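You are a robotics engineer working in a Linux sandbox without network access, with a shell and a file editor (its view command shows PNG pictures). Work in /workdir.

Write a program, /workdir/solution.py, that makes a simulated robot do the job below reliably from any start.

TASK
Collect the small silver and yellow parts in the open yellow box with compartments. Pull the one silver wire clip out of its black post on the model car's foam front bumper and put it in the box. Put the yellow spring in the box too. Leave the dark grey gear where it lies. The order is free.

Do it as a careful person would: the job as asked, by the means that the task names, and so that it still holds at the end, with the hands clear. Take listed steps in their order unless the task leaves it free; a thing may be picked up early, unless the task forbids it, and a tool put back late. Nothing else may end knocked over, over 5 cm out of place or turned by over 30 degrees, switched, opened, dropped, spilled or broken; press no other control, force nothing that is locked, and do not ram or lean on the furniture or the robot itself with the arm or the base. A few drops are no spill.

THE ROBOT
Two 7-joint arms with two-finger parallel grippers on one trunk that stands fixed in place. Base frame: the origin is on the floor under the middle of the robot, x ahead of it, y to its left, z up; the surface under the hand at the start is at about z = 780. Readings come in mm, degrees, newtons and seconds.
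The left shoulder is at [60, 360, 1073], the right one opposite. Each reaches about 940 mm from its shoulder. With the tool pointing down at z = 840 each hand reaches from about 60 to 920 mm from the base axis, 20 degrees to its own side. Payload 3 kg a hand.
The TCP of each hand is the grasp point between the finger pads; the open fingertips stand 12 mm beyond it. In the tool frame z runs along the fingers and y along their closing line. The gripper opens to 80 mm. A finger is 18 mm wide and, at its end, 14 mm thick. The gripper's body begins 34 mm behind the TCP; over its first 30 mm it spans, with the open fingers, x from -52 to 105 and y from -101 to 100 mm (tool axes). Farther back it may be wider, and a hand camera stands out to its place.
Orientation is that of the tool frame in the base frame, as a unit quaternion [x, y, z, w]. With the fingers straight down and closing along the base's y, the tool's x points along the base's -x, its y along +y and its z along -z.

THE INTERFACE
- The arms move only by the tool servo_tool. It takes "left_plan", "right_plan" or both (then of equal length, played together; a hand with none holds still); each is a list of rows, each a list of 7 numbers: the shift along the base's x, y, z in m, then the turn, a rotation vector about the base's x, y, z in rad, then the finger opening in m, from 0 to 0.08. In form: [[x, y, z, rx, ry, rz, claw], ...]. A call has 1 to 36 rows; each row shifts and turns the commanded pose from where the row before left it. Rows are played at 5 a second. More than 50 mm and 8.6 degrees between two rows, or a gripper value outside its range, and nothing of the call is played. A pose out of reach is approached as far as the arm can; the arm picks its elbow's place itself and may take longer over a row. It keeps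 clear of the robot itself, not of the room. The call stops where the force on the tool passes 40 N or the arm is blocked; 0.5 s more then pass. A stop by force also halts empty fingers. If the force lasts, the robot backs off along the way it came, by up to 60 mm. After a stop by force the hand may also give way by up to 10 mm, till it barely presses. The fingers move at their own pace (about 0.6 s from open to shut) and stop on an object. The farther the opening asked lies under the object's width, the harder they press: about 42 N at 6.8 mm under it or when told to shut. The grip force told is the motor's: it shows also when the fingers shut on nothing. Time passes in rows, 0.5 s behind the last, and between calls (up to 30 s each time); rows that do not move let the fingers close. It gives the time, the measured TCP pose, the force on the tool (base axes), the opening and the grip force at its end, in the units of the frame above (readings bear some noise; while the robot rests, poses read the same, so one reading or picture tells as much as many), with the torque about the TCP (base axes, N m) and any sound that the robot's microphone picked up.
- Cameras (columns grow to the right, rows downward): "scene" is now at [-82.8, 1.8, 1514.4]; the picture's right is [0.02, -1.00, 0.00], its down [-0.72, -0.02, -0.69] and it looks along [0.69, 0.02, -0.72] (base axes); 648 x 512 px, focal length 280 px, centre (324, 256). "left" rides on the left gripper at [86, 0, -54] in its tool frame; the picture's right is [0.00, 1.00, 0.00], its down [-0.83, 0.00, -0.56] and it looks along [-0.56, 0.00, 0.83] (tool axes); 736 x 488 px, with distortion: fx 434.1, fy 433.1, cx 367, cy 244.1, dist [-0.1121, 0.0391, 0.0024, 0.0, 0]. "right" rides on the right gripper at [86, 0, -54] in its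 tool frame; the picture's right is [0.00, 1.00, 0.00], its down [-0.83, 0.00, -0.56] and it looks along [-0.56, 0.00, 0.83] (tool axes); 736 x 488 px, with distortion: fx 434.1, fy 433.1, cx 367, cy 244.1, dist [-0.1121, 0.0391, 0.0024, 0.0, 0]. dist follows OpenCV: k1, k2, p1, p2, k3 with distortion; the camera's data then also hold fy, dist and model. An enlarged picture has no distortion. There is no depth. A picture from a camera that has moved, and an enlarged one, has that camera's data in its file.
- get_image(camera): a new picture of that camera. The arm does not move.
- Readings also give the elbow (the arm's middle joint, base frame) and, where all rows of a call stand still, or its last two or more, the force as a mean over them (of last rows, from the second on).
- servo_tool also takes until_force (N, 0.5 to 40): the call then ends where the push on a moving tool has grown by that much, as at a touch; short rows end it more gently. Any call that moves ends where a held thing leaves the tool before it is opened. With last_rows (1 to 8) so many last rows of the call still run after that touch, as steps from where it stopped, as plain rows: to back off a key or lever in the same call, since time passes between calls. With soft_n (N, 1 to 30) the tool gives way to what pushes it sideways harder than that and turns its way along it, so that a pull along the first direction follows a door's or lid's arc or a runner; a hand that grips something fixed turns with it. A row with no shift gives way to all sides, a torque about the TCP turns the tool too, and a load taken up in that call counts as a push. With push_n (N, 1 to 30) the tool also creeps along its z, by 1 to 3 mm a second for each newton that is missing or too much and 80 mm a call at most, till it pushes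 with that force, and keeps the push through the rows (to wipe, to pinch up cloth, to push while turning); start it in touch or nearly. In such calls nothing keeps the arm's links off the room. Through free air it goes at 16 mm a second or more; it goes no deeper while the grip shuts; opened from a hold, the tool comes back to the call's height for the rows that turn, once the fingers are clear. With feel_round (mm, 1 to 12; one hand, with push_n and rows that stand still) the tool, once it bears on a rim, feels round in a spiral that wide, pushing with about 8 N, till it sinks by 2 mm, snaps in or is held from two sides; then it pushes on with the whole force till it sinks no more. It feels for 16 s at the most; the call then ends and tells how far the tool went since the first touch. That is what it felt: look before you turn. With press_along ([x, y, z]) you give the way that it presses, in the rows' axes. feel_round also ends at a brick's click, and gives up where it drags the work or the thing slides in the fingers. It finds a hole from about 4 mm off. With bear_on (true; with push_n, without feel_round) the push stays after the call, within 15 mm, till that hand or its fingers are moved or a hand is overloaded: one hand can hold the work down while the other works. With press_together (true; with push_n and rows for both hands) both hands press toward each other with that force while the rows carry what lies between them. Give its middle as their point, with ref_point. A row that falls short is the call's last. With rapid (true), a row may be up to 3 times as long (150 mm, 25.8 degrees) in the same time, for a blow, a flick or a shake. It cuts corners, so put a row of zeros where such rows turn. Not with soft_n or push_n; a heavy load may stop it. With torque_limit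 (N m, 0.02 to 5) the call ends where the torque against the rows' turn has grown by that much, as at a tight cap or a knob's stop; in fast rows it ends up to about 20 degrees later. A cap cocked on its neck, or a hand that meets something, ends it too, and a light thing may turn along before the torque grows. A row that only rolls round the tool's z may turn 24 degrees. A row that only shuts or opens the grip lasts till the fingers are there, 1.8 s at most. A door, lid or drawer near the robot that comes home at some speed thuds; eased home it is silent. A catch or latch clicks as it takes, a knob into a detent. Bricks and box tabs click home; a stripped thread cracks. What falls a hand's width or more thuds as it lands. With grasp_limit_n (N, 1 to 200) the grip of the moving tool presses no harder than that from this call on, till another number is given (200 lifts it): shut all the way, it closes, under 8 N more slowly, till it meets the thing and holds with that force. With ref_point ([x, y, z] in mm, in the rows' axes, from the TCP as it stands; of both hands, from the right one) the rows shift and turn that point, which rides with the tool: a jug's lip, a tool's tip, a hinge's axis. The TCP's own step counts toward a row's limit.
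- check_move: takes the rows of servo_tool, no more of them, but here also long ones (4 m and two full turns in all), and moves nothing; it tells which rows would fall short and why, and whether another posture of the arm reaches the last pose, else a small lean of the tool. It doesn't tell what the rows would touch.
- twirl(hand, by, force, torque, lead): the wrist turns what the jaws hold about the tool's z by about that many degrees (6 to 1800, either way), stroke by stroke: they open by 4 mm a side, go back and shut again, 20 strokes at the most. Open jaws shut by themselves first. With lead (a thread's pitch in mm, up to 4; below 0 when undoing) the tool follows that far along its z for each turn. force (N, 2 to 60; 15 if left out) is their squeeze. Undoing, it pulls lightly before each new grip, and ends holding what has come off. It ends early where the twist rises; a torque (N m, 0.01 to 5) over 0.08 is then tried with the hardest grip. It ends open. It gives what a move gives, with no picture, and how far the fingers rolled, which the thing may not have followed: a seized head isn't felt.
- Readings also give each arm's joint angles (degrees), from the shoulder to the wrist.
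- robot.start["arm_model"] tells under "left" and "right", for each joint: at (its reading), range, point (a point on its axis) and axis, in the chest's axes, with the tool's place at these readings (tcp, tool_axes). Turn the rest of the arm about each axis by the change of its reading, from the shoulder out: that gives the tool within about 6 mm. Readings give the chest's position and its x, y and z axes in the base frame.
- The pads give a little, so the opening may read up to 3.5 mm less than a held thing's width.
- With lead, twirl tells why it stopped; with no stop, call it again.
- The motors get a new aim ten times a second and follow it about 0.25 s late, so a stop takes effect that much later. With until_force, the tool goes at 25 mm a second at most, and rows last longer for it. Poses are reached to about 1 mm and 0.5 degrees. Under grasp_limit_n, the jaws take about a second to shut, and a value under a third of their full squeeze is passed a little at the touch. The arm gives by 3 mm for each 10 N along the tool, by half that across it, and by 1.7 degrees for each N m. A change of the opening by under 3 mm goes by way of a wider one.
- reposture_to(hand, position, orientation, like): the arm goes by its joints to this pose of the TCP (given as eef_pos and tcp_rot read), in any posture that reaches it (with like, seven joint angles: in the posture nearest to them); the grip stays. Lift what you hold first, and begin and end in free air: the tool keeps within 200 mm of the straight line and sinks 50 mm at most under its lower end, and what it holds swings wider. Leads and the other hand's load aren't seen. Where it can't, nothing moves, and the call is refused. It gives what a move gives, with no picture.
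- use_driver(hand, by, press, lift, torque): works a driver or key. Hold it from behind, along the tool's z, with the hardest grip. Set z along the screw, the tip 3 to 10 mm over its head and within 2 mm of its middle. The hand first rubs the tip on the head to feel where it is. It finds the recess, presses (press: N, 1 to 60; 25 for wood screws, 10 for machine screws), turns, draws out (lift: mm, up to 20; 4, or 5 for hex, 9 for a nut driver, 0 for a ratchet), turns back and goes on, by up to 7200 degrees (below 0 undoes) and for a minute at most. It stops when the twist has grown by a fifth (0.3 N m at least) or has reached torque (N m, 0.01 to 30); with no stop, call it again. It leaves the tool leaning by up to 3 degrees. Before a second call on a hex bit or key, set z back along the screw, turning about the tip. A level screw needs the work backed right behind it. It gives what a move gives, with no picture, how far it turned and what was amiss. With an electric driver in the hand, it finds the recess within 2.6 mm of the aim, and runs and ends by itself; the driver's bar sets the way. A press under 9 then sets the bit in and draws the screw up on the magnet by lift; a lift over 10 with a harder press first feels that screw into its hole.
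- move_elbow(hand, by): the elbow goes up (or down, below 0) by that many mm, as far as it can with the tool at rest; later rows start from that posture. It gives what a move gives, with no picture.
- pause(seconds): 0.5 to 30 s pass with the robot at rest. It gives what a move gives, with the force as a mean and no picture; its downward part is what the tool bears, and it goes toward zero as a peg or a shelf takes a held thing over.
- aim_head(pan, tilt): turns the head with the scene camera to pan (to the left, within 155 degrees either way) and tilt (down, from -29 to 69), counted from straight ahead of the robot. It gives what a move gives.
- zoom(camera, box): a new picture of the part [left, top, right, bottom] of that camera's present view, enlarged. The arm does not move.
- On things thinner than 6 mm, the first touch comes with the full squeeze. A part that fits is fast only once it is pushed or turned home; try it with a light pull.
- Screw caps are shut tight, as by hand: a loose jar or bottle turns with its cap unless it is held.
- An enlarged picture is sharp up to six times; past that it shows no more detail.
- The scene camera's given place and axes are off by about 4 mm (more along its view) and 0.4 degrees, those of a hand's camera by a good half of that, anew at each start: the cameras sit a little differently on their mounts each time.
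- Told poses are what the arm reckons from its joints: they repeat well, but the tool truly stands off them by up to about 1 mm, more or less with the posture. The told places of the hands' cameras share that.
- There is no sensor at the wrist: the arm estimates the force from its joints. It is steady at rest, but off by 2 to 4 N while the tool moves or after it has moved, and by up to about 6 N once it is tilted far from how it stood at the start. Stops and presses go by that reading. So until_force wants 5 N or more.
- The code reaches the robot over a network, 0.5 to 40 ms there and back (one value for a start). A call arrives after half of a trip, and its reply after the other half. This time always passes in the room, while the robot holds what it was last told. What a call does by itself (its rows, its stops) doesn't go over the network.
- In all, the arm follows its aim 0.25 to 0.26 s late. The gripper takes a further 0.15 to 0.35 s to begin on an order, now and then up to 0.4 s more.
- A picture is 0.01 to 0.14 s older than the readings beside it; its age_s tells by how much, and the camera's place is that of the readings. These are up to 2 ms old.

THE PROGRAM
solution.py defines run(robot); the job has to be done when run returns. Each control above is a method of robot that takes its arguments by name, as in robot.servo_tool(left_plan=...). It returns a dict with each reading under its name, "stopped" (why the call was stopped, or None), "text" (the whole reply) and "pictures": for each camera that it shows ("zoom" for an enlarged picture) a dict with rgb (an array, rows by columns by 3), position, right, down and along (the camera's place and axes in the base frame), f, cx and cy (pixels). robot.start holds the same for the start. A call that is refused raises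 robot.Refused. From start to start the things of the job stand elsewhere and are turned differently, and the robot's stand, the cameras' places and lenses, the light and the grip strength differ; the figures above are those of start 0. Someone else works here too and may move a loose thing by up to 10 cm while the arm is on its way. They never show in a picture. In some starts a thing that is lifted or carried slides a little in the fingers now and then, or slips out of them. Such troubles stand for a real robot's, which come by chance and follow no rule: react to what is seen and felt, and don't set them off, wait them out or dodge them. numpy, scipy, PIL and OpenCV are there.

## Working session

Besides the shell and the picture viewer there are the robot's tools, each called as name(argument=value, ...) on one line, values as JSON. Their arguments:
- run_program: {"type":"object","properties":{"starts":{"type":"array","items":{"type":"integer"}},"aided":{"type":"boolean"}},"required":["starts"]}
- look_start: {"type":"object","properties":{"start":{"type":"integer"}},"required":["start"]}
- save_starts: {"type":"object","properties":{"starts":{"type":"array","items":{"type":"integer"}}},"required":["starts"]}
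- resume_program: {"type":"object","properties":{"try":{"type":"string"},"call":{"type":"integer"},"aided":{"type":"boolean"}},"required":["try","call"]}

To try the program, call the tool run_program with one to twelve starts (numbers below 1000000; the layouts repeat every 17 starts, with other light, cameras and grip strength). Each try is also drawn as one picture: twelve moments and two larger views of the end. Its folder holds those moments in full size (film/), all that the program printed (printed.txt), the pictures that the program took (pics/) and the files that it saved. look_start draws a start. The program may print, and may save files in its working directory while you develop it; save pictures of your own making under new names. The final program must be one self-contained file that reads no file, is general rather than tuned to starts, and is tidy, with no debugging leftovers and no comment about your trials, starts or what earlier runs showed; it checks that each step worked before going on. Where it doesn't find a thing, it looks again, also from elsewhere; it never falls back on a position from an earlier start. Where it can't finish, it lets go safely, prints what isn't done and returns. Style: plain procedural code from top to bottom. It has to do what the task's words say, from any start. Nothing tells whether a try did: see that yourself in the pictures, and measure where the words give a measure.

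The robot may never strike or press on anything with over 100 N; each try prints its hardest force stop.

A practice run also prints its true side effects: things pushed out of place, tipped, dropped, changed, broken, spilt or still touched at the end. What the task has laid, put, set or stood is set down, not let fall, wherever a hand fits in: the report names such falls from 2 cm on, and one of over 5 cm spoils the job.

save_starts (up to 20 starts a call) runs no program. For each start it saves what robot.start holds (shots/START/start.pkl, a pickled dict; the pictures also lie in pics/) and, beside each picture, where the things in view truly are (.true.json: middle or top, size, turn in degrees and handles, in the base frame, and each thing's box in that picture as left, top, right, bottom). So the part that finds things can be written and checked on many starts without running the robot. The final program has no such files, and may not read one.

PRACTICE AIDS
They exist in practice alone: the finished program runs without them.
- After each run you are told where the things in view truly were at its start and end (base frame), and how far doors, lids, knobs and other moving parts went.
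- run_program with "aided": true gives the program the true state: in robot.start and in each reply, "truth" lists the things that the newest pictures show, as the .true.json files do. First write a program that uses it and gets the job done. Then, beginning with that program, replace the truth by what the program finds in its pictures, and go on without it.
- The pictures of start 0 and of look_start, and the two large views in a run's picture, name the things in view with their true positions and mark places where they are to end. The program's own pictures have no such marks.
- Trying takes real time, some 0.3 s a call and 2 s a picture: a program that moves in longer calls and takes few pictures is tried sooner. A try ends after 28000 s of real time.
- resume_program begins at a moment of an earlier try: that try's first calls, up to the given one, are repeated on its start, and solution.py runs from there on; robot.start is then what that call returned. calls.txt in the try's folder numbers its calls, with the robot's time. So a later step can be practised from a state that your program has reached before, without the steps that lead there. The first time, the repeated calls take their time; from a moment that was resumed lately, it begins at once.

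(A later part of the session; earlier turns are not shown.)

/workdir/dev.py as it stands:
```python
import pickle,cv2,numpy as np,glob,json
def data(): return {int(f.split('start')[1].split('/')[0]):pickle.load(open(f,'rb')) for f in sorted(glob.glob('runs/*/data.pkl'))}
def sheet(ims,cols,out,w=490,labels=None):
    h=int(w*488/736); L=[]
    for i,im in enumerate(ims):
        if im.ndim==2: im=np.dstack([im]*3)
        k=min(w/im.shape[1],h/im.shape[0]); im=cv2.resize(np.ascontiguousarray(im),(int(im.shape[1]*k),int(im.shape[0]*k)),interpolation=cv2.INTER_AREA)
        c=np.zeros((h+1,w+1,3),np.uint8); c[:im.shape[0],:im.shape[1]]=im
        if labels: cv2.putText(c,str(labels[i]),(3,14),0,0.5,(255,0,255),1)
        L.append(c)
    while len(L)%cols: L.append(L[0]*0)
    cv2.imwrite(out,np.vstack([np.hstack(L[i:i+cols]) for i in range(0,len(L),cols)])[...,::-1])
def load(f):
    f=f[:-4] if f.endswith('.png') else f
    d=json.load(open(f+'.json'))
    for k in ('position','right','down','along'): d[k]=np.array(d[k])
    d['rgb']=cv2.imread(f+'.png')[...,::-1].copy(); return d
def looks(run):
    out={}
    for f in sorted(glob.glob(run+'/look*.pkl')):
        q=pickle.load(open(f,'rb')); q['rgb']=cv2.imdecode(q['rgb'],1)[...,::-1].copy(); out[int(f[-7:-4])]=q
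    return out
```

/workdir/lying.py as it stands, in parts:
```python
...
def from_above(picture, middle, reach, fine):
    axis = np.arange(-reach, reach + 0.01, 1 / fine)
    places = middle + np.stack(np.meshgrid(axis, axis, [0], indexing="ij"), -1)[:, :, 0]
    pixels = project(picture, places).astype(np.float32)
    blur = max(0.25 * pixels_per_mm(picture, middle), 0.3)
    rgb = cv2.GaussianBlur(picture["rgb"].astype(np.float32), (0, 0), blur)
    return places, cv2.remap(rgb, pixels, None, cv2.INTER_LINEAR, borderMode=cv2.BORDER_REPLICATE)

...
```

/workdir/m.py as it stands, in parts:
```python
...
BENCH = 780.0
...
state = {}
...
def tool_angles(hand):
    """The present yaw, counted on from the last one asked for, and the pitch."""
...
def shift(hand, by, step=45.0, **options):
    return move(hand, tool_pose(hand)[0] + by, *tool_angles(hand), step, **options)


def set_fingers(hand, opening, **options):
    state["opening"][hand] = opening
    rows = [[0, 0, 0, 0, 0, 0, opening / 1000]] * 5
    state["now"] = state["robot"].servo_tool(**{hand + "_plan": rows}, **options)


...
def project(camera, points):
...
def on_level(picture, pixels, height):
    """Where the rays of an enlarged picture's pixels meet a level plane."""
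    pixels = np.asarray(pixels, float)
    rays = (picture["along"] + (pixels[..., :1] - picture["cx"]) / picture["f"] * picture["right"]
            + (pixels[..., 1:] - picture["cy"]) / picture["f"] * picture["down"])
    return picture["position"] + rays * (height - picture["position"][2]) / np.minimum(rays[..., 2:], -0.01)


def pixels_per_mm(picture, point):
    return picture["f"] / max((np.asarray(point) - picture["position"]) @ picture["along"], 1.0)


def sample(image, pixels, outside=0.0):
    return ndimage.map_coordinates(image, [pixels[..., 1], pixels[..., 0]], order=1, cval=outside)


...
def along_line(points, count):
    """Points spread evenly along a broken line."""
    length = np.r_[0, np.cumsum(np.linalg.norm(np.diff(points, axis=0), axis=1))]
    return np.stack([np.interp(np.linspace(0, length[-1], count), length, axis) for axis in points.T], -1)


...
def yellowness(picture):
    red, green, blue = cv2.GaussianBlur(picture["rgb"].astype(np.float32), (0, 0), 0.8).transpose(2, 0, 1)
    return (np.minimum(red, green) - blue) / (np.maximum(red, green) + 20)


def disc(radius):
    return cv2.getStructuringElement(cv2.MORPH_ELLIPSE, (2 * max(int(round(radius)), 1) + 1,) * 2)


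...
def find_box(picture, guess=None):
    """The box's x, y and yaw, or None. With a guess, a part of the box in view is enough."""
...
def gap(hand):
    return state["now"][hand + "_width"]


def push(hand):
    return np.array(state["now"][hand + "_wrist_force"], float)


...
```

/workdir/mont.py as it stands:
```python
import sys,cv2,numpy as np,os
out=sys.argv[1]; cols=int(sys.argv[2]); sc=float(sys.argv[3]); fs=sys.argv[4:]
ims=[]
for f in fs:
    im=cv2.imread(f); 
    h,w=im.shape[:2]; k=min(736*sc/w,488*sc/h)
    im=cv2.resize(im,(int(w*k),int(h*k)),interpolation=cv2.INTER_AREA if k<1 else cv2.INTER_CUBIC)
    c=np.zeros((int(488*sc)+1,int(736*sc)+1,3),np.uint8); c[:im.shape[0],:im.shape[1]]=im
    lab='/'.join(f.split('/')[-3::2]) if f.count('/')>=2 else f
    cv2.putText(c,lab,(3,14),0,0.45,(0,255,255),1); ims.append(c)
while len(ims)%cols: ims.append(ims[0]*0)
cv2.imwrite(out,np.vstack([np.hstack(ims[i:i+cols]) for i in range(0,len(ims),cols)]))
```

```bash
cd /workdir && for s in 11 13 14; do sed -n '17,33p' runs/012_start$s/calls.txt | tr '\n' ';' | sed 's/servo_tool/S/g'; echo; done; ls runs/012_start11/pics | tr '\n' ' '
cat > e_sq.py <<'E'

def tr(name='body clip'):
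    return [(t['centre'], t.get('yaw'), t.get('tilt')) for t in state['now'].get('truth', []) if t['name']==name]
def run(robot):
    state.update(robot=robot, now=robot.start, yaw={'left':0,'right':0}, opening={'left':24,'right':80}, car=None)
    hand='left'
    def rep(s): print(s, state['now']['clock'], state['now']['left_eef_pos'], gap(hand), state['now']['left_grasp_force'], push(hand), tr())
    state['now']=robot.pause(seconds=0.5); robot.get_image(camera='left'); state['now']=robot.pause(seconds=0.5); rep('at')
    set_fingers(hand, ASK, **OPT)
    rep('grip'); robot.zoom(camera='left',box=[290,380,450,486])
    for _ in range(4):
        shift(hand, np.array([-8.5, 0, 0]), 3)
        rep('pull')
        if state['now']['stopped']: robot.zoom(camera='left',box=[290,380,450,486]); return
    shift(hand, np.array([-15, 12, 15]), 10)
    shift(hand, np.array([-165, 0, 0]), 35); rep('out')
    if not state['now']['stopped']: shift(hand, np.array([-100, 200, -50])); rep('box')
    state['now']=robot.pause(seconds=1); rep('end')
E
(cat m.py; echo "ASK=0;OPT=dict(grasp_limit_n=6)"; cat e_sq.py) > solution.py
```

```text
17 22.7 s S;18 23.7 s pause;19 23.7 s zoom;20 24.7 s S;21 26.6 s S;22 29.7 s S;23 31.3 s S;24 33.2 s S;25 35.7 s S;26 36.4 s S;27 38.8 s S;28 40.1 s S;29 40.8 s S;30 42.7 s S;31 44.2 s S;32 45.3 s pause;33 45.3 s zoom;
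17 22.4 s S;18 23.4 s pause;19 23.4 s zoom;20 25.1 s S;21 26.1 s pause;22 26.2 s zoom;23 27.3 s S;24 28.3 s pause;25 28.3 s zoom;26 29.3 s S;27 31.3 s S;28 34.2 s S;29 35.7 s S;30 37.7 s S;31 39.2 s S;32 40.8 s S;33 42.1 s S;
17 23.5 s S;18 24.5 s pause;19 24.5 s zoom;20 25.5 s S;21 27.4 s S;22 30.7 s S;23 32.2 s S;24 33.7 s S;25 35.2 s S;26 36.8 s S;27 38.1 s S;28 40.2 s S;29 42.7 s S;30 43.9 s S;31 45.8 s S;32 47.8 s S;33 48.8 s pause;
000_left.json 000_left.png 000_right.json 000_right.png 000_scene.json 000_scene.png 005_scene.json 005_scene.png 006_zoom.json 006_zoom.png 007_zoom.json 007_zoom.png 011_zoom.json 011_zoom.png 015_zoom.json 015_zoom.png 019_zoom.json 019_zoom.png 022_zoom.json 022_zoom.png 040_zoom.json 040_zoom.png 046_zoom.json 046_zoom.png 063_zoom.json 063_zoom.png 069_zoom.json 069_zoom.png 084_zoom.json 084_zoom.png 091_zoom.json 091_zoom.png 105_zoom.json 105_zoom.png 111_zoom.json 111_zoom.png 
```

```bash
cd /workdir && for s in 11 13; do sed -n '1,24p' runs/012_start$s/calls.txt | tr '\n' ';' | sed 's/servo_tool/S/g'; echo; done; python3 mont.py v/a.png 3 0.6 runs/012_start11/pics/0{15,19,22}_zoom.png
```

```text
1 3.0 s S;2 7.2 s S;3 8.4 s aim_head;4 8.4 s get_image;5 8.4 s zoom;6 9.0 s zoom;7 13.2 s S;8 14.2 s pause;9 14.2 s zoom;10 16.4 s S;11 18.1 s S;12 19.1 s pause;13 19.2 s zoom;14 20.5 s S;15 21.5 s pause;16 21.5 s zoom;17 22.7 s S;18 23.7 s pause;19 23.7 s zoom;20 24.7 s S;21 26.6 s S;22 29.7 s S;23 31.3 s S;24 33.2 s S;
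1 3.9 s S;2 8.3 s S;3 9.4 s aim_head;4 9.4 s get_image;5 9.4 s zoom;6 10.1 s zoom;7 11.5 s aim_head;8 11.5 s get_image;9 11.6 s zoom;10 13.3 s aim_head;11 13.3 s get_image;12 13.4 s zoom;13 17.5 s S;14 18.6 s pause;15 18.6 s zoom;16 20.7 s S;17 22.4 s S;18 23.4 s pause;19 23.4 s zoom;20 25.1 s S;21 26.1 s pause;22 26.2 s zoom;23 27.3 s S;24 28.3 s pause;
```

View /workdir/v/a.png

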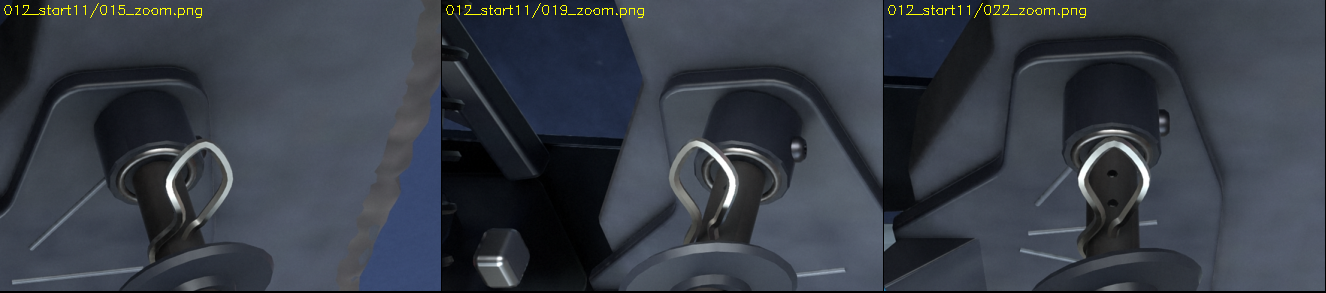

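resume_program(try="012_start11", call=21, aided=true)

```text
start 11: the program ran to its end; ended at 33 s after 7 calls; force stops 0; side effects: clip is still touched; picture: runs/013_start11/film.png
truly, at the start (base frame, mm): front left body pad middle [790.0, 137.0, 922.0], turned to -0.0 degrees (shut -12.0, open 12.0); body clip middle [786.0, 137.0, 912.0], turned -90.0 degrees; parts tray middle [408.0, 225.0, 795.0], turned -19.0 degrees; shock spring middle [520.0, -160.0, 802.0], turned -90.0 degrees; rear left body pad middle [750.0, -334.0, 955.0], turned to -0.0 degrees (shut -12.0, open 12.0); rear left wheel nut middle [700.0, -276.0, 880.0], turned -90.0 degrees; rear left wheel hub middle [711.0, -276.0, 880.0], turned to 0.0 degrees (shut 0.0, open 360.0); rear left wheel middle [722.0, -276.0, 880.0], turned -90.0 degrees; rear left tyre warmer middle [721.0, -276.0, 879.0], turned -90.0 degrees; socket screw middle [419.0, 278.0, 786.0], turned 163.0 degrees; socket screw middle [471.0, 256.0, 786.0], turned -14.0 degrees; socket screw middle [428.0, 207.0, 786.0], turned 143.0 degrees; socket screw middle [459.0, 200.0, 786.0], turned -3.0 degrees; black battery plug middle [788.0, -104.0, 888.0], turned -90.0 degrees; left battery strap middle [803.0, -165.0, 881.0], turned to -0.0 degrees (shut 0.0, open 100.0); socket screw middle [373.0, 206.0, 786.0], turned 48.0 degrees
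truly, at the end (base frame, mm): front left body pad middle [790.0, 138.0, 922.0], turned to -11.1 degrees (shut -12.0, open 12.0); body clip middle [786.0, 136.0, 912.0], turned -90.0 degrees; parts tray middle [408.0, 225.0, 795.0], turned -19.0 degrees; shock spring middle [520.0, -160.0, 802.0], turned -90.0 degrees; front left wheel middle [722.0, 54.0, 880.0], turned -90.0 degrees; front left tyre warmer middle [722.0, 54.0, 879.0], turned -90.0 degrees; front left wheel hub middle [712.0, 54.0, 880.0], turned to -0.0 degrees (shut 0.0, open 360.0); front left wheel nut middle [700.0, 54.0, 880.0], turned -90.0 degrees; leaf crumb middle [734.0, 193.0, 784.0], turned -112.0 degrees; car power button middle [887.0, 14.0, 902.0], slid to -0.0 (shut 0.0, open 2.0); motor fan rotor middle [779.0, -50.0, 876.0], turned to 0.0 degrees (shut 0.0, open 360.0); model race car middle [847.0, -97.0, 949.0], turned -90.0 degrees; front left warmer lead middle [841.0, -19.0, 787.0]; black battery lead middle [836.0, -81.0, 923.0]; front right tyre warmer middle [979.0, 54.0, 879.0], turned -90.0 degrees; front right wheel middle [978.0, 54.0, 880.0], turned -90.0 degrees
truly, parts that move: front left body pad turns from -12 (shut) to 12 (open) degrees: -0 at the start, -11.1 to -0 on the way, -11.1 at the end; rear left body pad turns from -12 (shut) to 12 (open) degrees: -0 at the start, -0 to -0 on the way, -0 at the end; rear left wheel hub turns from 0 (shut) to 360 (open) degrees: 0 at the start, 0 to 0 on the way, 0 at the end; left battery strap turns from 0 (shut) to 100 (open) degrees: -0 at the start, -0 to -0 on the way, -0 at the end; motor fan rotor turns from 0 (shut) to 360 (open) degrees: 0 at the start, 0 to 0 on the way, 0 at the end; front left wheel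 hub turns from 0 (shut) to 360 (open) degrees: -0 at the start, -0 to -0 on the way, -0 at the end; front left steering knuckle turns from -18 (shut) to 18 (open) degrees: 0 at the start, 0 to 0 on the way, 0 at the end; middle body pad turns from -4 (shut) to 44 (open) degrees: -0 at the start, -0 to -0 on the way, -0 at the end
at 28.6 [769.3, 136.6, 917.4] 23.8 0.0 [ 0.6 -0.5  1.9] [([786.0, 137.0, 912.0], -90.0, 90)]
grip 31.8 [769.1, 135.9, 917.5] 9.4 4.0 [-0.2  1.4  0.7] [([786.0, 136.0, 912.0], -90.0, 90)]
The left hand was stopped: stopped in row 5 (left hand): the held thing left the tool; the commanded pose is now the measured one
pull 33.3 [761.5, 135.4, 916.9] 1.4 4.7 [-2.8  0.8  1.2] [([786.0, 136.0, 912.0], -90.0, 90)]
```

```bash
cd /workdir && python3 - <<'E'
import dev
L=dev.looks('runs/012_start14'); M=dev.looks('runs/012_start13'); N=dev.looks('runs/012_start12')
dev.sheet([L[k]['rgb'] for k in (1,3,4,5,6)]+[M[k]['rgb'] for k in (3,4)]+[N[1]['rgb']],4,'v/a.png',380,['14 far0','14 far1','14 near1','14 far2','14 near2','13 far1','13 near1','12 far0'])
E
```

```text
(no output)
```

View /workdir/v/a.png

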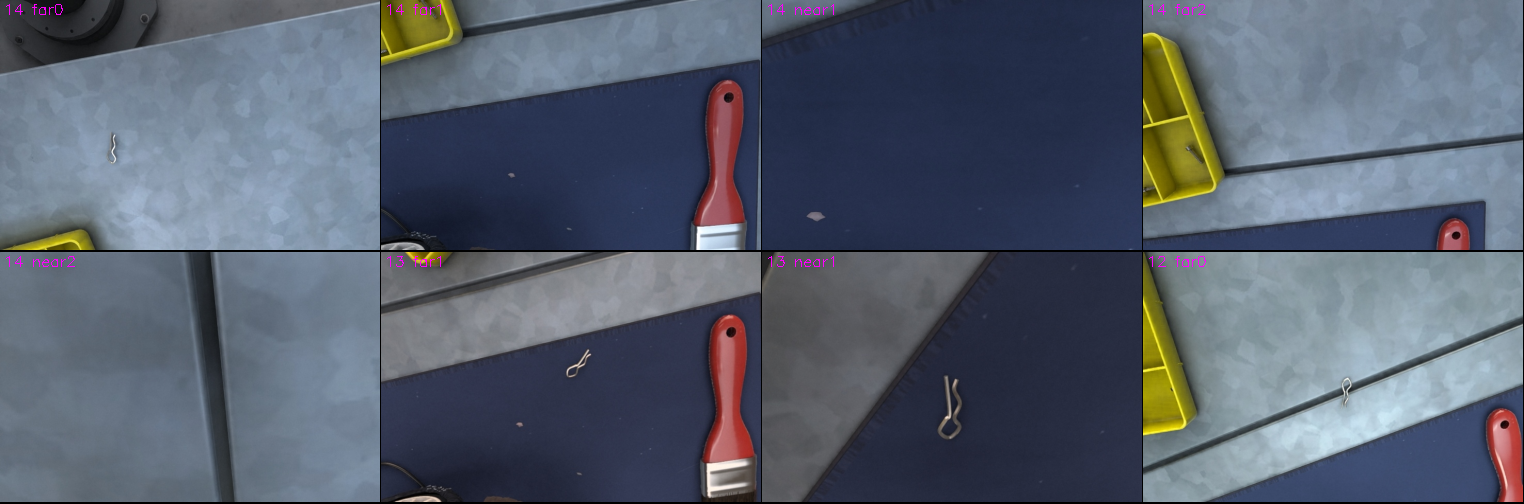

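```bash
cd /workdir && sed -n '36,52p' runs/012_start14/calls.txt | tr '\n' ';' | sed 's/servo_tool/S/g'
cat > e_sq.py <<'E'

def tr(name='body clip'):
    return [(t['centre'], t.get('yaw'), t.get('tilt')) for t in state['now'].get('truth', []) if t['name']==name]
def run(robot):
    state.update(robot=robot, now=robot.start, yaw={'left':0,'right':0}, opening={'left':30,'right':80}, car=None)
    hand='left'
    def rep(s): print(s, state['now']['clock'], state['now']['left_eef_pos'], tool_angles(hand), gap(hand), state['now']['left_grasp_force'], tr())
    robot.zoom(camera='left',box=[250,330,490,488]); state['now']=robot.pause(seconds=0.5); rep('at')
    set_fingers(hand,80); robot.get_image(camera='left'); rep('open')
E
cat m.py e_sq.py > solution.py
```

```text
36 54.3 s S;37 55.2 s S;38 56.2 s pause;39 56.2 s zoom;40 57.8 s S;41 59.8 s S;42 62.6 s S;43 64.5 s S;44 66.0 s S;45 68.5 s S;46 69.8 s S;47 70.5 s S;48 72.4 s S;49 74.0 s S;50 75.3 s S;51 76.3 s pause;52 76.3 s zoom;
```

resume_program(try="012_start14", call=48, aided=true)

```text
start 14: the program ran to its end; ended at 76 s after 4 calls; force stops 0; side effects: clip is still touched; picture: runs/014_start14/film.png
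truly, at the start (base frame, mm): front left body pad middle [790.0, 187.0, 922.0], turned to -0.0 degrees (shut -12.0, open 12.0); body clip middle [786.0, 187.0, 912.0], turned -90.0 degrees; parts tray middle [499.0, 105.0, 795.0], turned -84.0 degrees; shock spring middle [520.0, -110.0, 802.0], turned -90.0 degrees; rear left body pad middle [750.0, -284.0, 955.0], turned to -0.0 degrees (shut -12.0, open 12.0); rear left wheel nut middle [700.0, -226.0, 880.0], turned -90.0 degrees; rear left wheel hub middle [712.0, -226.0, 880.0], turned to 0.0 degrees (shut 0.0, open 360.0); rear left wheel middle [722.0, -226.0, 880.0], turned -90.0 degrees; rear left tyre warmer middle [722.0, -226.0, 879.0], turned -90.0 degrees; black battery plug middle [789.0, -54.0, 888.0], turned -90.0 degrees; left battery strap middle [804.0, -115.0, 881.0], turned to -0.0 degrees (shut 0.0, open 100.0); black battery lead middle [836.0, -31.0, 923.0]; battery pack middle [804.0, -120.0, 867.0], turned -90.0 degrees; motor fan rotor middle [779.0, 0.0, 876.0], turned to 0.0 degrees (shut 0.0, open 360.0); socket screw middle [526.0, 167.0, 786.0], turned 27.0 degrees; socket screw middle [467.0, 129.0, 786.0], turned -18.0 degrees
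truly, at the end (base frame, mm): body clip middle [621.0, 242.0, 875.0], turned -145.0 degrees; parts tray middle [499.0, 105.0, 795.0], turned -84.0 degrees; shock spring middle [520.0, -110.0, 802.0], turned -90.0 degrees; leaf crumb middle [671.0, 200.0, 784.0], turned -112.0 degrees; leaf crumb middle [734.0, 244.0, 784.0], turned -112.0 degrees; plastic shaving middle [776.0, 221.0, 784.0], turned -140.0 degrees; dusting brush middle [730.0, 390.0, 791.0], turned -4.0 degrees; front left wheel middle [722.0, 104.0, 880.0], turned -90.0 degrees; front left tyre warmer middle [722.0, 104.0, 879.0], turned -90.0 degrees; sponge middle [710.0, 510.0, 796.0]; plastic shaving middle [712.0, 9.0, 784.0], turned -112.0 degrees; motor fan rotor middle [779.0, 0.0, 876.0], turned to 0.0 degrees (shut 0.0, open 360.0); front left warmer lead middle [841.0, 32.0, 787.0]; model race car middle [847.0, -46.0, 949.0], turned -90.0 degrees; black battery lead middle [836.0, -31.0, 923.0]; battery pack middle [820.0, 589.0, 791.0], turned -90.0 degrees
truly, parts that move: front left body pad turns from -12 (shut) to 12 (open) degrees: -0 at the start, -0 to 0.3 on the way, 0.3 at the end; rear left body pad turns from -12 (shut) to 12 (open) degrees: -0 at the start, -0 to -0 on the way, -0 at the end; rear left wheel hub turns from 0 (shut) to 360 (open) degrees: 0 at the start, 0 to 0 on the way, 0 at the end; left battery strap turns from 0 (shut) to 100 (open) degrees: -0 at the start, -0 to -0 on the way, -0 at the end; motor fan rotor turns from 0 (shut) to 360 (open) degrees: 0 at the start, 0 to 0 on the way, 0 at the end; right battery strap turns from 0 (shut) to 100 (open) degrees: -0 at the start, -0 to -0 on the way, -0 at the end; front left wheel hub turns from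 0 (shut) to 360 (open) degrees: -0 at the start, -0 to -0 on the way, -0 at the end; front left steering knuckle turns from -18 (shut) to 18 (open) degrees: 0 at the start, 0 to 0 on the way, 0 at the end
at 73.5 [641.7, 273.0, 879.6] (np.float64(-19.697070871016912), np.float64(-0.338798256153528)) 30.5 0.0 [([630.0, 265.0, 875.0], -149.0, 84)]
open 75.6 [641.7, 273.0, 879.6] (np.float64(-19.697070871016912), np.float64(-0.338798256153528)) 80.1 0.0 [([621.0, 242.0, 875.0], -145.0, 85)]
```

```bash
cd /workdir && ls runs/014_start14/pics | tail -6; python3 mont.py v/a.png 2 0.8 $(ls runs/014_start14/pics/*.png | tail -2)
```

```text
062_zoom.json
062_zoom.png
065_left.json
065_left.png
```

View /workdir/v/a.png

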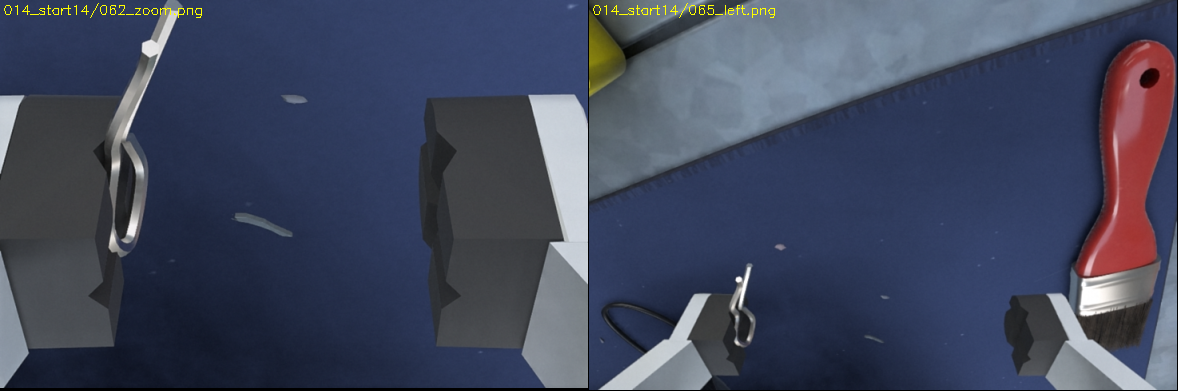

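```bash
cd /workdir && python3 - <<'E'
import dev,glob
from m import *
fs=sorted(glob.glob('runs/012_start13/pics/*zoom.png'))[1:4]; ims=[]
for f in fs:
    p=dev.load(f); print(f,find_box(p)); y=yellowness(p); ims+= [p['rgb'], (np.clip(y/0.6,0,1)*255).astype(np.uint8)]
    sc=pixels_per_mm(p, on_level(p, np.array(p["rgb"].shape[1::-1]) / 2, BENCH)); print(sc, np.percentile(y[y>0.15],[10,50,90]))
p=dev.load(fs[0]); c=project(p,[488,160,795]).astype(int); sl=np.s_[c[1]-70:c[1]+70,c[0]-100:c[0]+100]
dev.sheet([ims[0],cv2.resize(ims[0][sl],None,fx=3,fy=3),cv2.resize(((yellowness(p)>0.3)*255).astype(np.uint8)[sl],None,fx=3,fy=3)],3,'v/a.png',480)
E
```

```text
runs/012_start13/pics/007_zoom.png None
0.5048810236693491 [0.18306183 0.4925932  0.76808402]
runs/012_start13/pics/010_zoom.png None
0.5822739360739406 [0.15653467 0.46209297 0.76667598]
runs/012_start13/pics/013_zoom.png [494.80851492 165.9817001  117.4472585 ]
0.582289729574744 [0.18530579 0.67554545 0.78977846]
```

View /workdir/v/a.png

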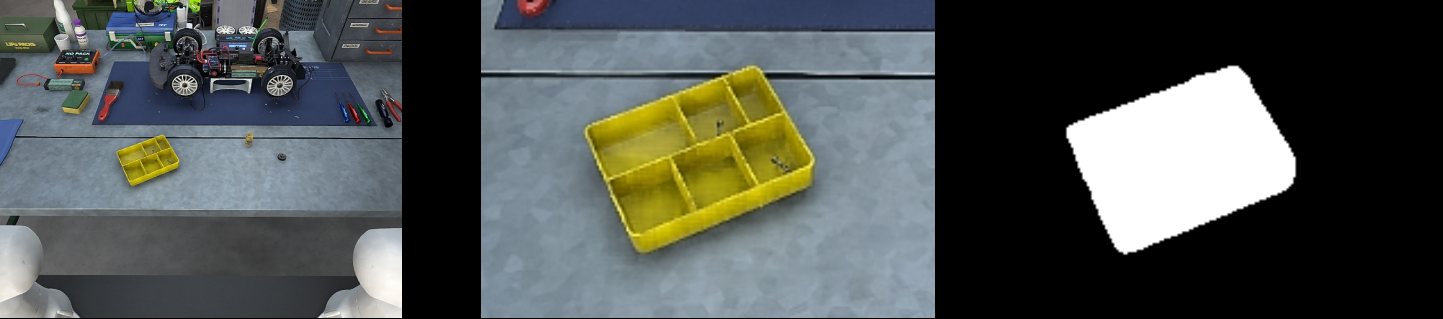

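```bash
cd /workdir && cat > t5.py <<'E'
import dev,glob,m,re
from m import *
fo=m.fit_outline; R=[]
def spy(picture,mask,shape,guesses):
    pose,match=fo(picture,mask,shape,guesses)
    d=ndimage.distance_transform_edt(mask==0)-ndimage.distance_transform_edt(mask)
    hull=cv2.convexHull(project(picture,shape(pose)).astype(np.float32))[:,0]
    mi=sample(d,along_line(np.vstack([hull,hull[:1]]),120),np.nan)
    R.append(f'{match:.2f}/{np.nanmedian(mi):.1f}/{np.nanstd(mi):.1f}'); return pose,match
m.fit_outline=spy
for f in sorted(glob.glob('runs/012_start13/pics/*zoom.png'))[1:4]+sorted(glob.glob('runs/012_*/pics/007_zoom.png')):
    find_box(dev.load(f)); print(R[:1],end=' '); R.clear()
print()
for r in sorted(glob.glob('runs/00[89]_*')):
    for k,p in dev.looks(r).items():
        if k in (6,10) : find_box(p); print(k,R[:1],end=' '); R.clear()
    print()
E
python3 t5.py
```

```text
['0.52/-1.4/1.0'] ['0.55/-1.1/1.1'] ['1.00/0.0/0.6'] ['1.00/-0.3/0.5'] ['0.98/0.4/0.7'] ['0.52/-1.4/1.0'] ['0.85/-0.9/0.7'] 
6 ['0.95/-0.3/0.8'] 10 ['0.99/-0.6/1.0'] 
6 ['0.80/-1.0/0.8'] 10 ['1.00/-1.1/0.7'] 
6 ['0.98/-0.4/0.7'] 10 ['0.89/-1.6/0.9'] 
6 ['0.85/-0.9/0.7'] 10 ['1.00/-0.3/0.7'] 
6 ['0.69/-1.0/0.9'] 10 ['0.74/-1.2/1.2'] 
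6 ['0.86/-0.9/0.7'] 10 ['0.95/-1.7/0.9'] 
6 ['0.98/-0.4/0.6'] 10 ['0.88/-1.3/1.0'] 
6 ['0.71/-1.3/0.7'] 10 ['0.64/-2.1/1.4'] 
6 ['0.88/-0.9/0.7'] 10 ['0.99/-0.8/0.8'] 
6 ['0.62/-1.1/1.0'] 10 ['0.69/-1.5/1.4'] 
6 ['0.84/-0.8/0.7'] 10 ['0.98/-0.8/0.8'] 
```

```bash
cd /workdir && cat > t6.py <<'E'
import dev,glob
from lying import *
ims=[];lab=[]
for r,k in (('008_start0',80),('009_start5',72),('009_start6',72),('009_start8',72),('009_start9',72),('009_start10',72)):
    p=dev.looks('runs/'+r)[k]; box=find_box(p); T=np.array(p['T']['shock spring'][0],float)
    pl,im=from_above(p,np.r_[T[:2],800],50,2.5)
    L=np.log(im+10); h=L[...,0]-L[...,1]; h=cv2.GaussianBlur(h,(0,0),1.0)
    y=(np.minimum(im[...,0],im[...,1])-im[...,2])/(im[...,:2].max(2)+20)
    h-=np.median(h[y>0.4])
    ims+=[im.astype(np.uint8),np.clip(128+h*600,0,255).astype(np.uint8)]; lab+=[r,'']
dev.sheet(ims,4,'v/a.png',380,lab)
E
python3 t6.py
```

```text
(no output)
```

View /workdir/v/a.png

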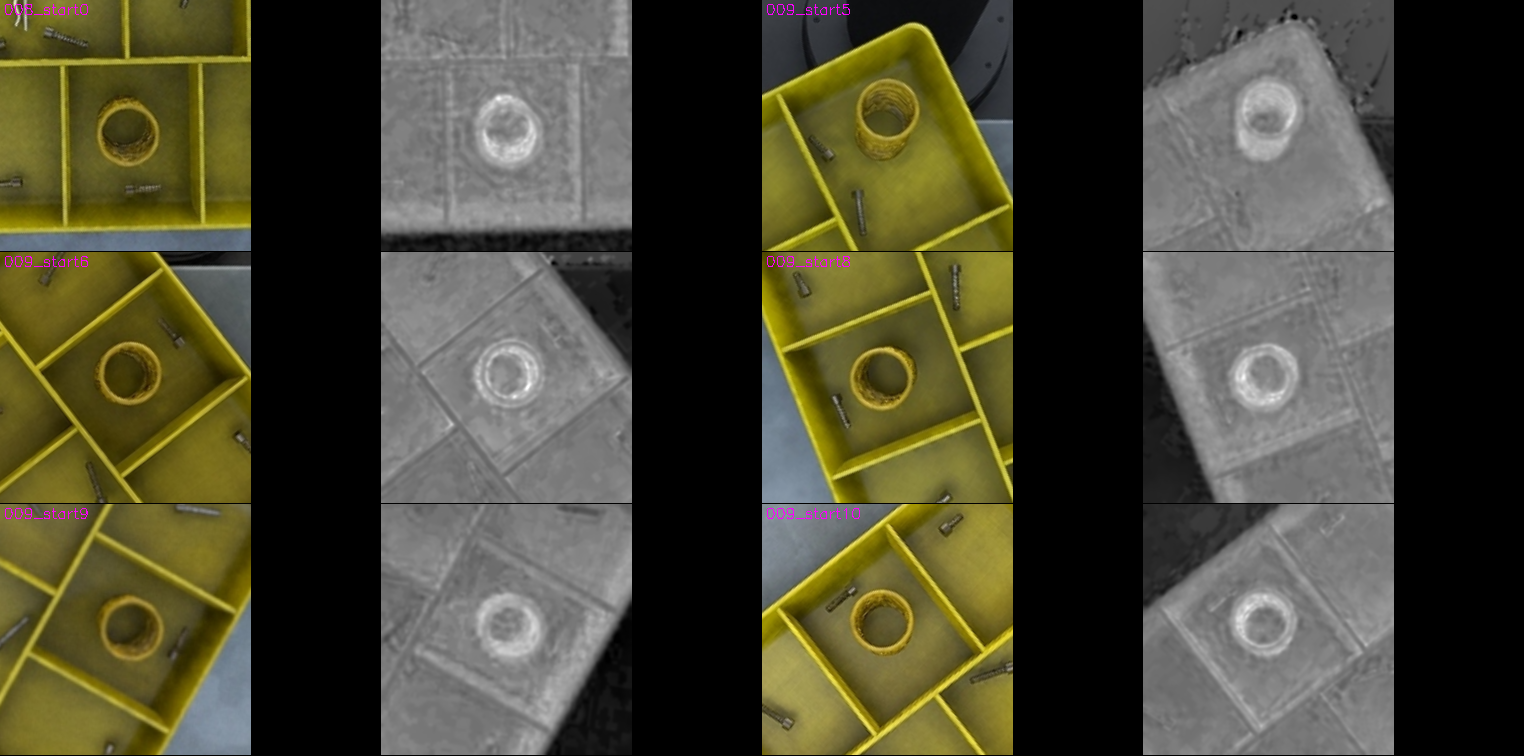

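```bash
cd /workdir && cat > lying.py <<'E'
from m import *
CLIP_WIRE = np.array([[13.6, -3.8, 1.3], [9.8, -2.3, 1.9], [4.0, -4.0, 2.7], [-2.5, -1.2, 3.6], [-9.0, -4.1, 2.0],
                      [-12.3, -2.6, 1.1], [-14.4, -0.2, 0.6], [-12.3, 2.3, 1.1], [-8.7, 4.2, 2.0], [-2.2, 1.6, 3.6],
                      [-1.2, 0.7, 3.4], [15.5, 0.2, 0.6]])

def from_above(picture, middle, reach, fine):
    axis = np.arange(-reach, reach + 0.01, 1 / fine)
    places = middle + np.stack(np.meshgrid(axis, axis, [0], indexing="ij"), -1)[:, :, 0]
    pixels = project(picture, places).astype(np.float32)
    blur = max(0.25 * pixels_per_mm(picture, middle), 0.3)
    rgb = cv2.GaussianBlur(picture["rgb"].astype(np.float32), (0, 0), blur)
    return places, cv2.remap(rgb, pixels, None, cv2.INTER_LINEAR, borderMode=cv2.BORDER_REPLICATE)

def find_lying_clip(picture, middle, reach, GAIN=6, SIDE_=1.5, mode='rgb', CL=1.0, ROLLS=((0,0),(180,-10),(70,0),(-70,0)), TH=0.0):
    fine, edge = 2.5, 50
    places, image = from_above(picture, middle, reach + edge / fine, fine)
    light = np.log(image + 15)
    if mode=='b': light=light[...,2:]
    ridges = []
    for angle in np.radians(np.arange(0, 180, 22.5)):
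        step = SIDE_ * fine * np.array([np.cos(angle), -np.sin(angle)])
        sides = [cv2.warpAffine(light, np.c_[np.eye(2), sign * step], light.shape[1::-1]).reshape(light.shape) for sign in (-1, 1)]
        rise=light - np.maximum(*sides)
        rise = rise.min(2) if mode=='min' else rise.mean(2) if mode=='mean' else rise.max(2)
        ridges.append(np.tanh(GAIN * np.maximum(rise-TH, 0)))
    ridges = np.array([cv2.dilate(ridge, disc(1)) for ridge in ridges])
    clutter = CL*cv2.blur(ridges.mean(0), (90, 90))[edge:-edge, edge:-edge]
    lean = (middle - picture["position"])[:2] / (picture["position"][2] - middle[2])
    size = len(places) - 2 * edge
    best = (-1, None)
    for roll,tilt in ROLLS:
        for yaw in np.arange(0, 360, 6.0):
            wire = Rotation.from_euler("xyz", [roll, -tilt, yaw], degrees=True).apply(along_line(CLIP_WIRE, 48)-[0,0,2])
            wire = wire[:, :2] + (wire[:, 2:] - wire[:, 2].min() + 0.6) * lean
            tangent = np.gradient(wire, axis=0)
            kinds = np.round(np.degrees(np.arctan2(tangent[:, 1], tangent[:, 0])) / 22.5).astype(int) % 8
            cells = np.round(wire * fine).astype(int) + edge
            score = sum(ridges[kind, i:i + size, j:j + size] for kind, (i, j) in zip(kinds, cells)) / len(wire) - clutter
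            i, j = np.unravel_index(score.argmax(), score.shape)
            if score[i, j] > best[0]:
                best = (score[i, j], np.r_[places[i + edge, j + edge, :2], yaw, roll])
    return best
E
cat > t3.py <<'E'
import glob,dev,time,sys
from lying import *
pos=[];neg=[];bp=[];bn=[]
for r in sorted(glob.glob('runs/00[89]_*')):
    L=dev.looks(r); neg.append((L[10],on_level(L[10],[368,244],783.5)))
    for k,p in L.items():
        if p['name']=='scene' or p['box'] is None or p['position'][2]<1040 or p['along'][2]>-0.85: continue
        if np.linalg.norm(on_level(p,[368,244],783)[:2]-p['box'][:2])<40: pos.append((p,np.r_[p['T']['body clip'][0][:2],783.5]))
for r in sorted(glob.glob('runs/012_*')):
    for k,p in dev.looks(r).items():
        if p['name']!='far': continue
        c=on_level(p,[368,244],780)
        if p['T'][2]<790 and np.abs(p['T'][:2]-c[:2]).max()<95: bp.append((p,np.r_[p['T'][:2],780]))
        else: bn.append((p,c))
R2=((0,0),(180,-10))
for kw in eval(sys.argv[1]):
    print(kw)
    for nm,S,reach in (('box+',pos,6),('box-',neg,80),('bench+',bp,6),('bench-',bn,95)):
        if kw.get('mode')=='b' and nm[:3]!='box': continue
        v=[find_lying_clip(p,c,reach,**kw)[0] for p,c in S]; print('  ',nm,' '.join(f'{a:.2f}' for a in (sorted(v)[:6] if '+' in nm else sorted(v)[::-1][:6])))
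E
python3 t3.py "[dict(ROLLS=R2),dict(),dict(mode='b',ROLLS=R2),dict(mode='min',ROLLS=R2),dict(mode='min',GAIN=10,ROLLS=R2),dict(mode='mean',GAIN=10,ROLLS=R2)]"
```

```text
{'ROLLS': ((0, 0), (180, -10))}
   box+ 0.63 0.64 0.66 0.68 0.68 0.70
   box- 0.62 0.58 0.58 0.57 0.55 0.53
   bench+ 0.54 0.73 0.76 0.77 0.87 0.89
   bench- 0.38 0.37 0.37 0.35 0.23 0.13
{}
   box+ 0.64 0.64 0.66 0.68 0.69 0.70
   box- 0.75 0.73 0.72 0.71 0.68 0.66
   bench+ 0.73 0.76 0.76 0.79 0.87 0.89
   bench- 0.67 0.67 0.64 0.58 0.38 0.18
{'mode': 'b', 'ROLLS': ((0, 0), (180, -10))}
   box+ 0.63 0.64 0.66 0.69 0.69 0.69
   box- 0.61 0.58 0.57 0.57 0.54 0.53
{'mode': 'min', 'ROLLS': ((0, 0), (180, -10))}
   box+ 0.50 0.52 0.54 0.55 0.56 0.61
   box- 0.50 0.44 0.42 0.40 0.39 0.38
   bench+ 0.44 0.66 0.74 0.80 0.81 0.91
   bench- 0.31 0.31 0.30 0.29 0.18 0.08
{'mode': 'min', 'GAIN': 10, 'ROLLS': ((0, 0), (180, -10))}
   box+ 0.59 0.60 0.60 0.63 0.68 0.69
   box- 0.52 0.48 0.46 0.42 0.42 0.41
   bench+ 0.45 0.70 0.79 0.80 0.88 0.91
   bench- 0.41 0.38 0.37 0.35 0.26 0.13
{'mode': 'mean', 'GAIN': 10, 'ROLLS': ((0, 0), (180, -10))}
   box+ 0.63 0.66 0.66 0.68 0.70 0.70
   box- 0.53 0.52 0.51 0.49 0.49 0.47
   bench+ 0.46 0.74 0.78 0.80 0.89 0.89
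   bench- 0.44 0.41 0.39 0.38 0.29 0.14
```

```bash
cd /workdir && python3 - <<'E'
s=open('lying.py').read()
s=s.replace("TH=0.0):","TH=0.0, LONG=0, PARTS=0, LL=45):")
s=s.replace("""        ridges.append(np.tanh(GAIN * np.maximum(rise-TH, 0)))
    ridges = np.array([cv2.dilate(ridge, disc(1)) for ridge in ridges])
""","""        ridges.append(np.tanh(GAIN * np.maximum(rise-TH, 0)))
    if LONG:
        lines=np.zeros(light.shape[:2],np.uint8)
        segs=cv2.HoughLinesP((np.max(ridges,0)>0.4).astype(np.uint8),1,np.pi/360,int(LL*fine*0.8),minLineLength=LL*fine,maxLineGap=3)
        for sg in ([] if segs is None else segs.reshape(-1,4)): cv2.line(lines,tuple(map(int,sg[:2])),tuple(map(int,sg[2:])),1,5)
        ridges=[r*(1-lines) for r in ridges]
    ridges = np.array([cv2.dilate(ridge, disc(1)) for ridge in ridges])
""")
s=s.replace("""            score = sum(ridges[kind, i:i + size, j:j + size] for kind, (i, j) in zip(kinds, cells)) / len(wire) - clutter
""","""            pts=[ridges[kind, i:i + size, j:j + size] for kind, (i, j) in zip(kinds, cells)]
            parts=np.array([sum(pts[k:k+8])/8 for k in range(0,48,8)])
            score=(1-PARTS)*parts.mean(0)+PARTS*parts.min(0)-clutter
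""")
open('lying.py','w').write(s)
E
python3 t3.py "[dict(mode='mean',GAIN=10,ROLLS=R2,PARTS=0.5),dict(mode='mean',GAIN=10,LONG=1,LL=36),dict(mode='mean',GAIN=10,LONG=1,LL=36,PARTS=0.4),dict(mode='mean',GAIN=10,LONG=1,LL=36,ROLLS=R2)]"
```

```text
{'mode': 'mean', 'GAIN': 10, 'ROLLS': ((0, 0), (180, -10)), 'PARTS': 0.5}
   box+ 0.38 0.42 0.44 0.48 0.49 0.53
   box- 0.36 0.34 0.33 0.31 0.30 0.29
   bench+ 0.20 0.56 0.69 0.70 0.89 0.89
   bench- 0.28 0.25 0.23 0.22 0.20 0.08
{'mode': 'mean', 'GAIN': 10, 'LONG': 1, 'LL': 36}
   box+ 0.63 0.66 0.70 0.70 0.70 0.75
   box- 0.57 0.56 0.56 0.55 0.54 0.53
   bench+ 0.74 0.77 0.78 0.82 0.89 0.89
   bench- 0.70 0.47 0.36 0.30 0.29 0.26
{'mode': 'mean', 'GAIN': 10, 'LONG': 1, 'LL': 36, 'PARTS': 0.4}
   box+ 0.52 0.52 0.53 0.57 0.59 0.62
   box- 0.44 0.39 0.36 0.33 0.33 0.33
   bench+ 0.59 0.65 0.72 0.79 0.89 0.89
   bench- 0.52 0.36 0.24 0.24 0.19 0.15
{'mode': 'mean', 'GAIN': 10, 'LONG': 1, 'LL': 36, 'ROLLS': ((0, 0), (180, -10))}
   box+ 0.63 0.66 0.70 0.70 0.70 0.73
   box- 0.37 0.34 0.31 0.31 0.31 0.29
   bench+ 0.46 0.74 0.78 0.80 0.89 0.89
   bench- 0.36 0.34 0.27 0.22 0.19 0.14
```

```bash
cd /workdir && cat > t7.py <<'E'
exec(open('t3.py').read().split('R2=')[0])
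ims=[];lab=[]
for p,c in bn+neg[:3]+bp[-1:]:
    sc,pose=find_lying_clip(p,c,95,mode='mean',GAIN=10,LONG=1,LL=36)
    if sc<0.33: continue
    ims.append(cv2.resize(from_above(p,np.r_[pose[:2],c[2]],30,4)[1].astype(np.uint8),(360,240*360//240))[60:300]); lab.append(f'{sc:.2f} {pose[2:]}')
dev.sheet(ims,4,'v/a.png',360,lab)
E
python3 t7.py
```

```text
(no output)
```

View /workdir/v/a.png

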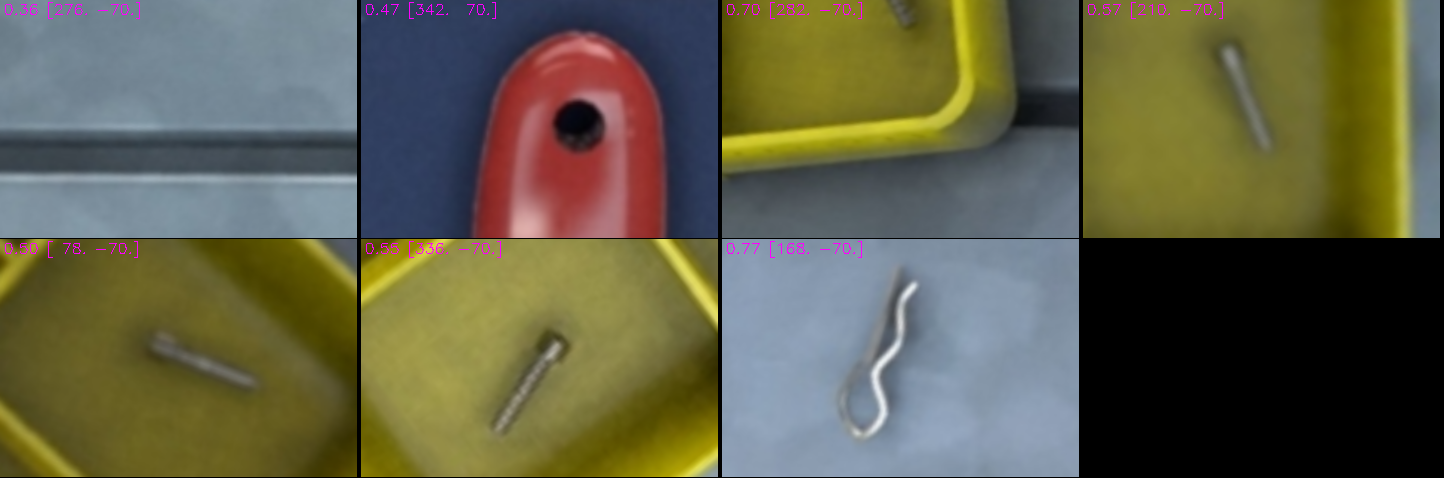

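```bash
cd /workdir && python3 t3.py "[dict(mode='mean',GAIN=10,LONG=1,LL=36,ROLLS=((0,0),(180,-10),(50,0),(-50,0)),PARTS=p) for p in (0,0.3)]"
```

```text
{'mode': 'mean', 'GAIN': 10, 'LONG': 1, 'LL': 36, 'ROLLS': ((0, 0), (180, -10), (50, 0), (-50, 0)), 'PARTS': 0}
   box+ 0.63 0.66 0.70 0.70 0.70 0.73
   box- 0.42 0.40 0.39 0.35 0.34 0.34
   bench+ 0.58 0.74 0.78 0.80 0.89 0.89
   bench- 0.47 0.36 0.31 0.25 0.19 0.16
{'mode': 'mean', 'GAIN': 10, 'LONG': 1, 'LL': 36, 'ROLLS': ((0, 0), (180, -10), (50, 0), (-50, 0)), 'PARTS': 0.3}
   box+ 0.48 0.51 0.56 0.57 0.60 0.60
   box- 0.30 0.27 0.27 0.25 0.24 0.24
   bench+ 0.47 0.63 0.73 0.73 0.89 0.89
   bench- 0.36 0.28 0.23 0.17 0.14 0.12
```

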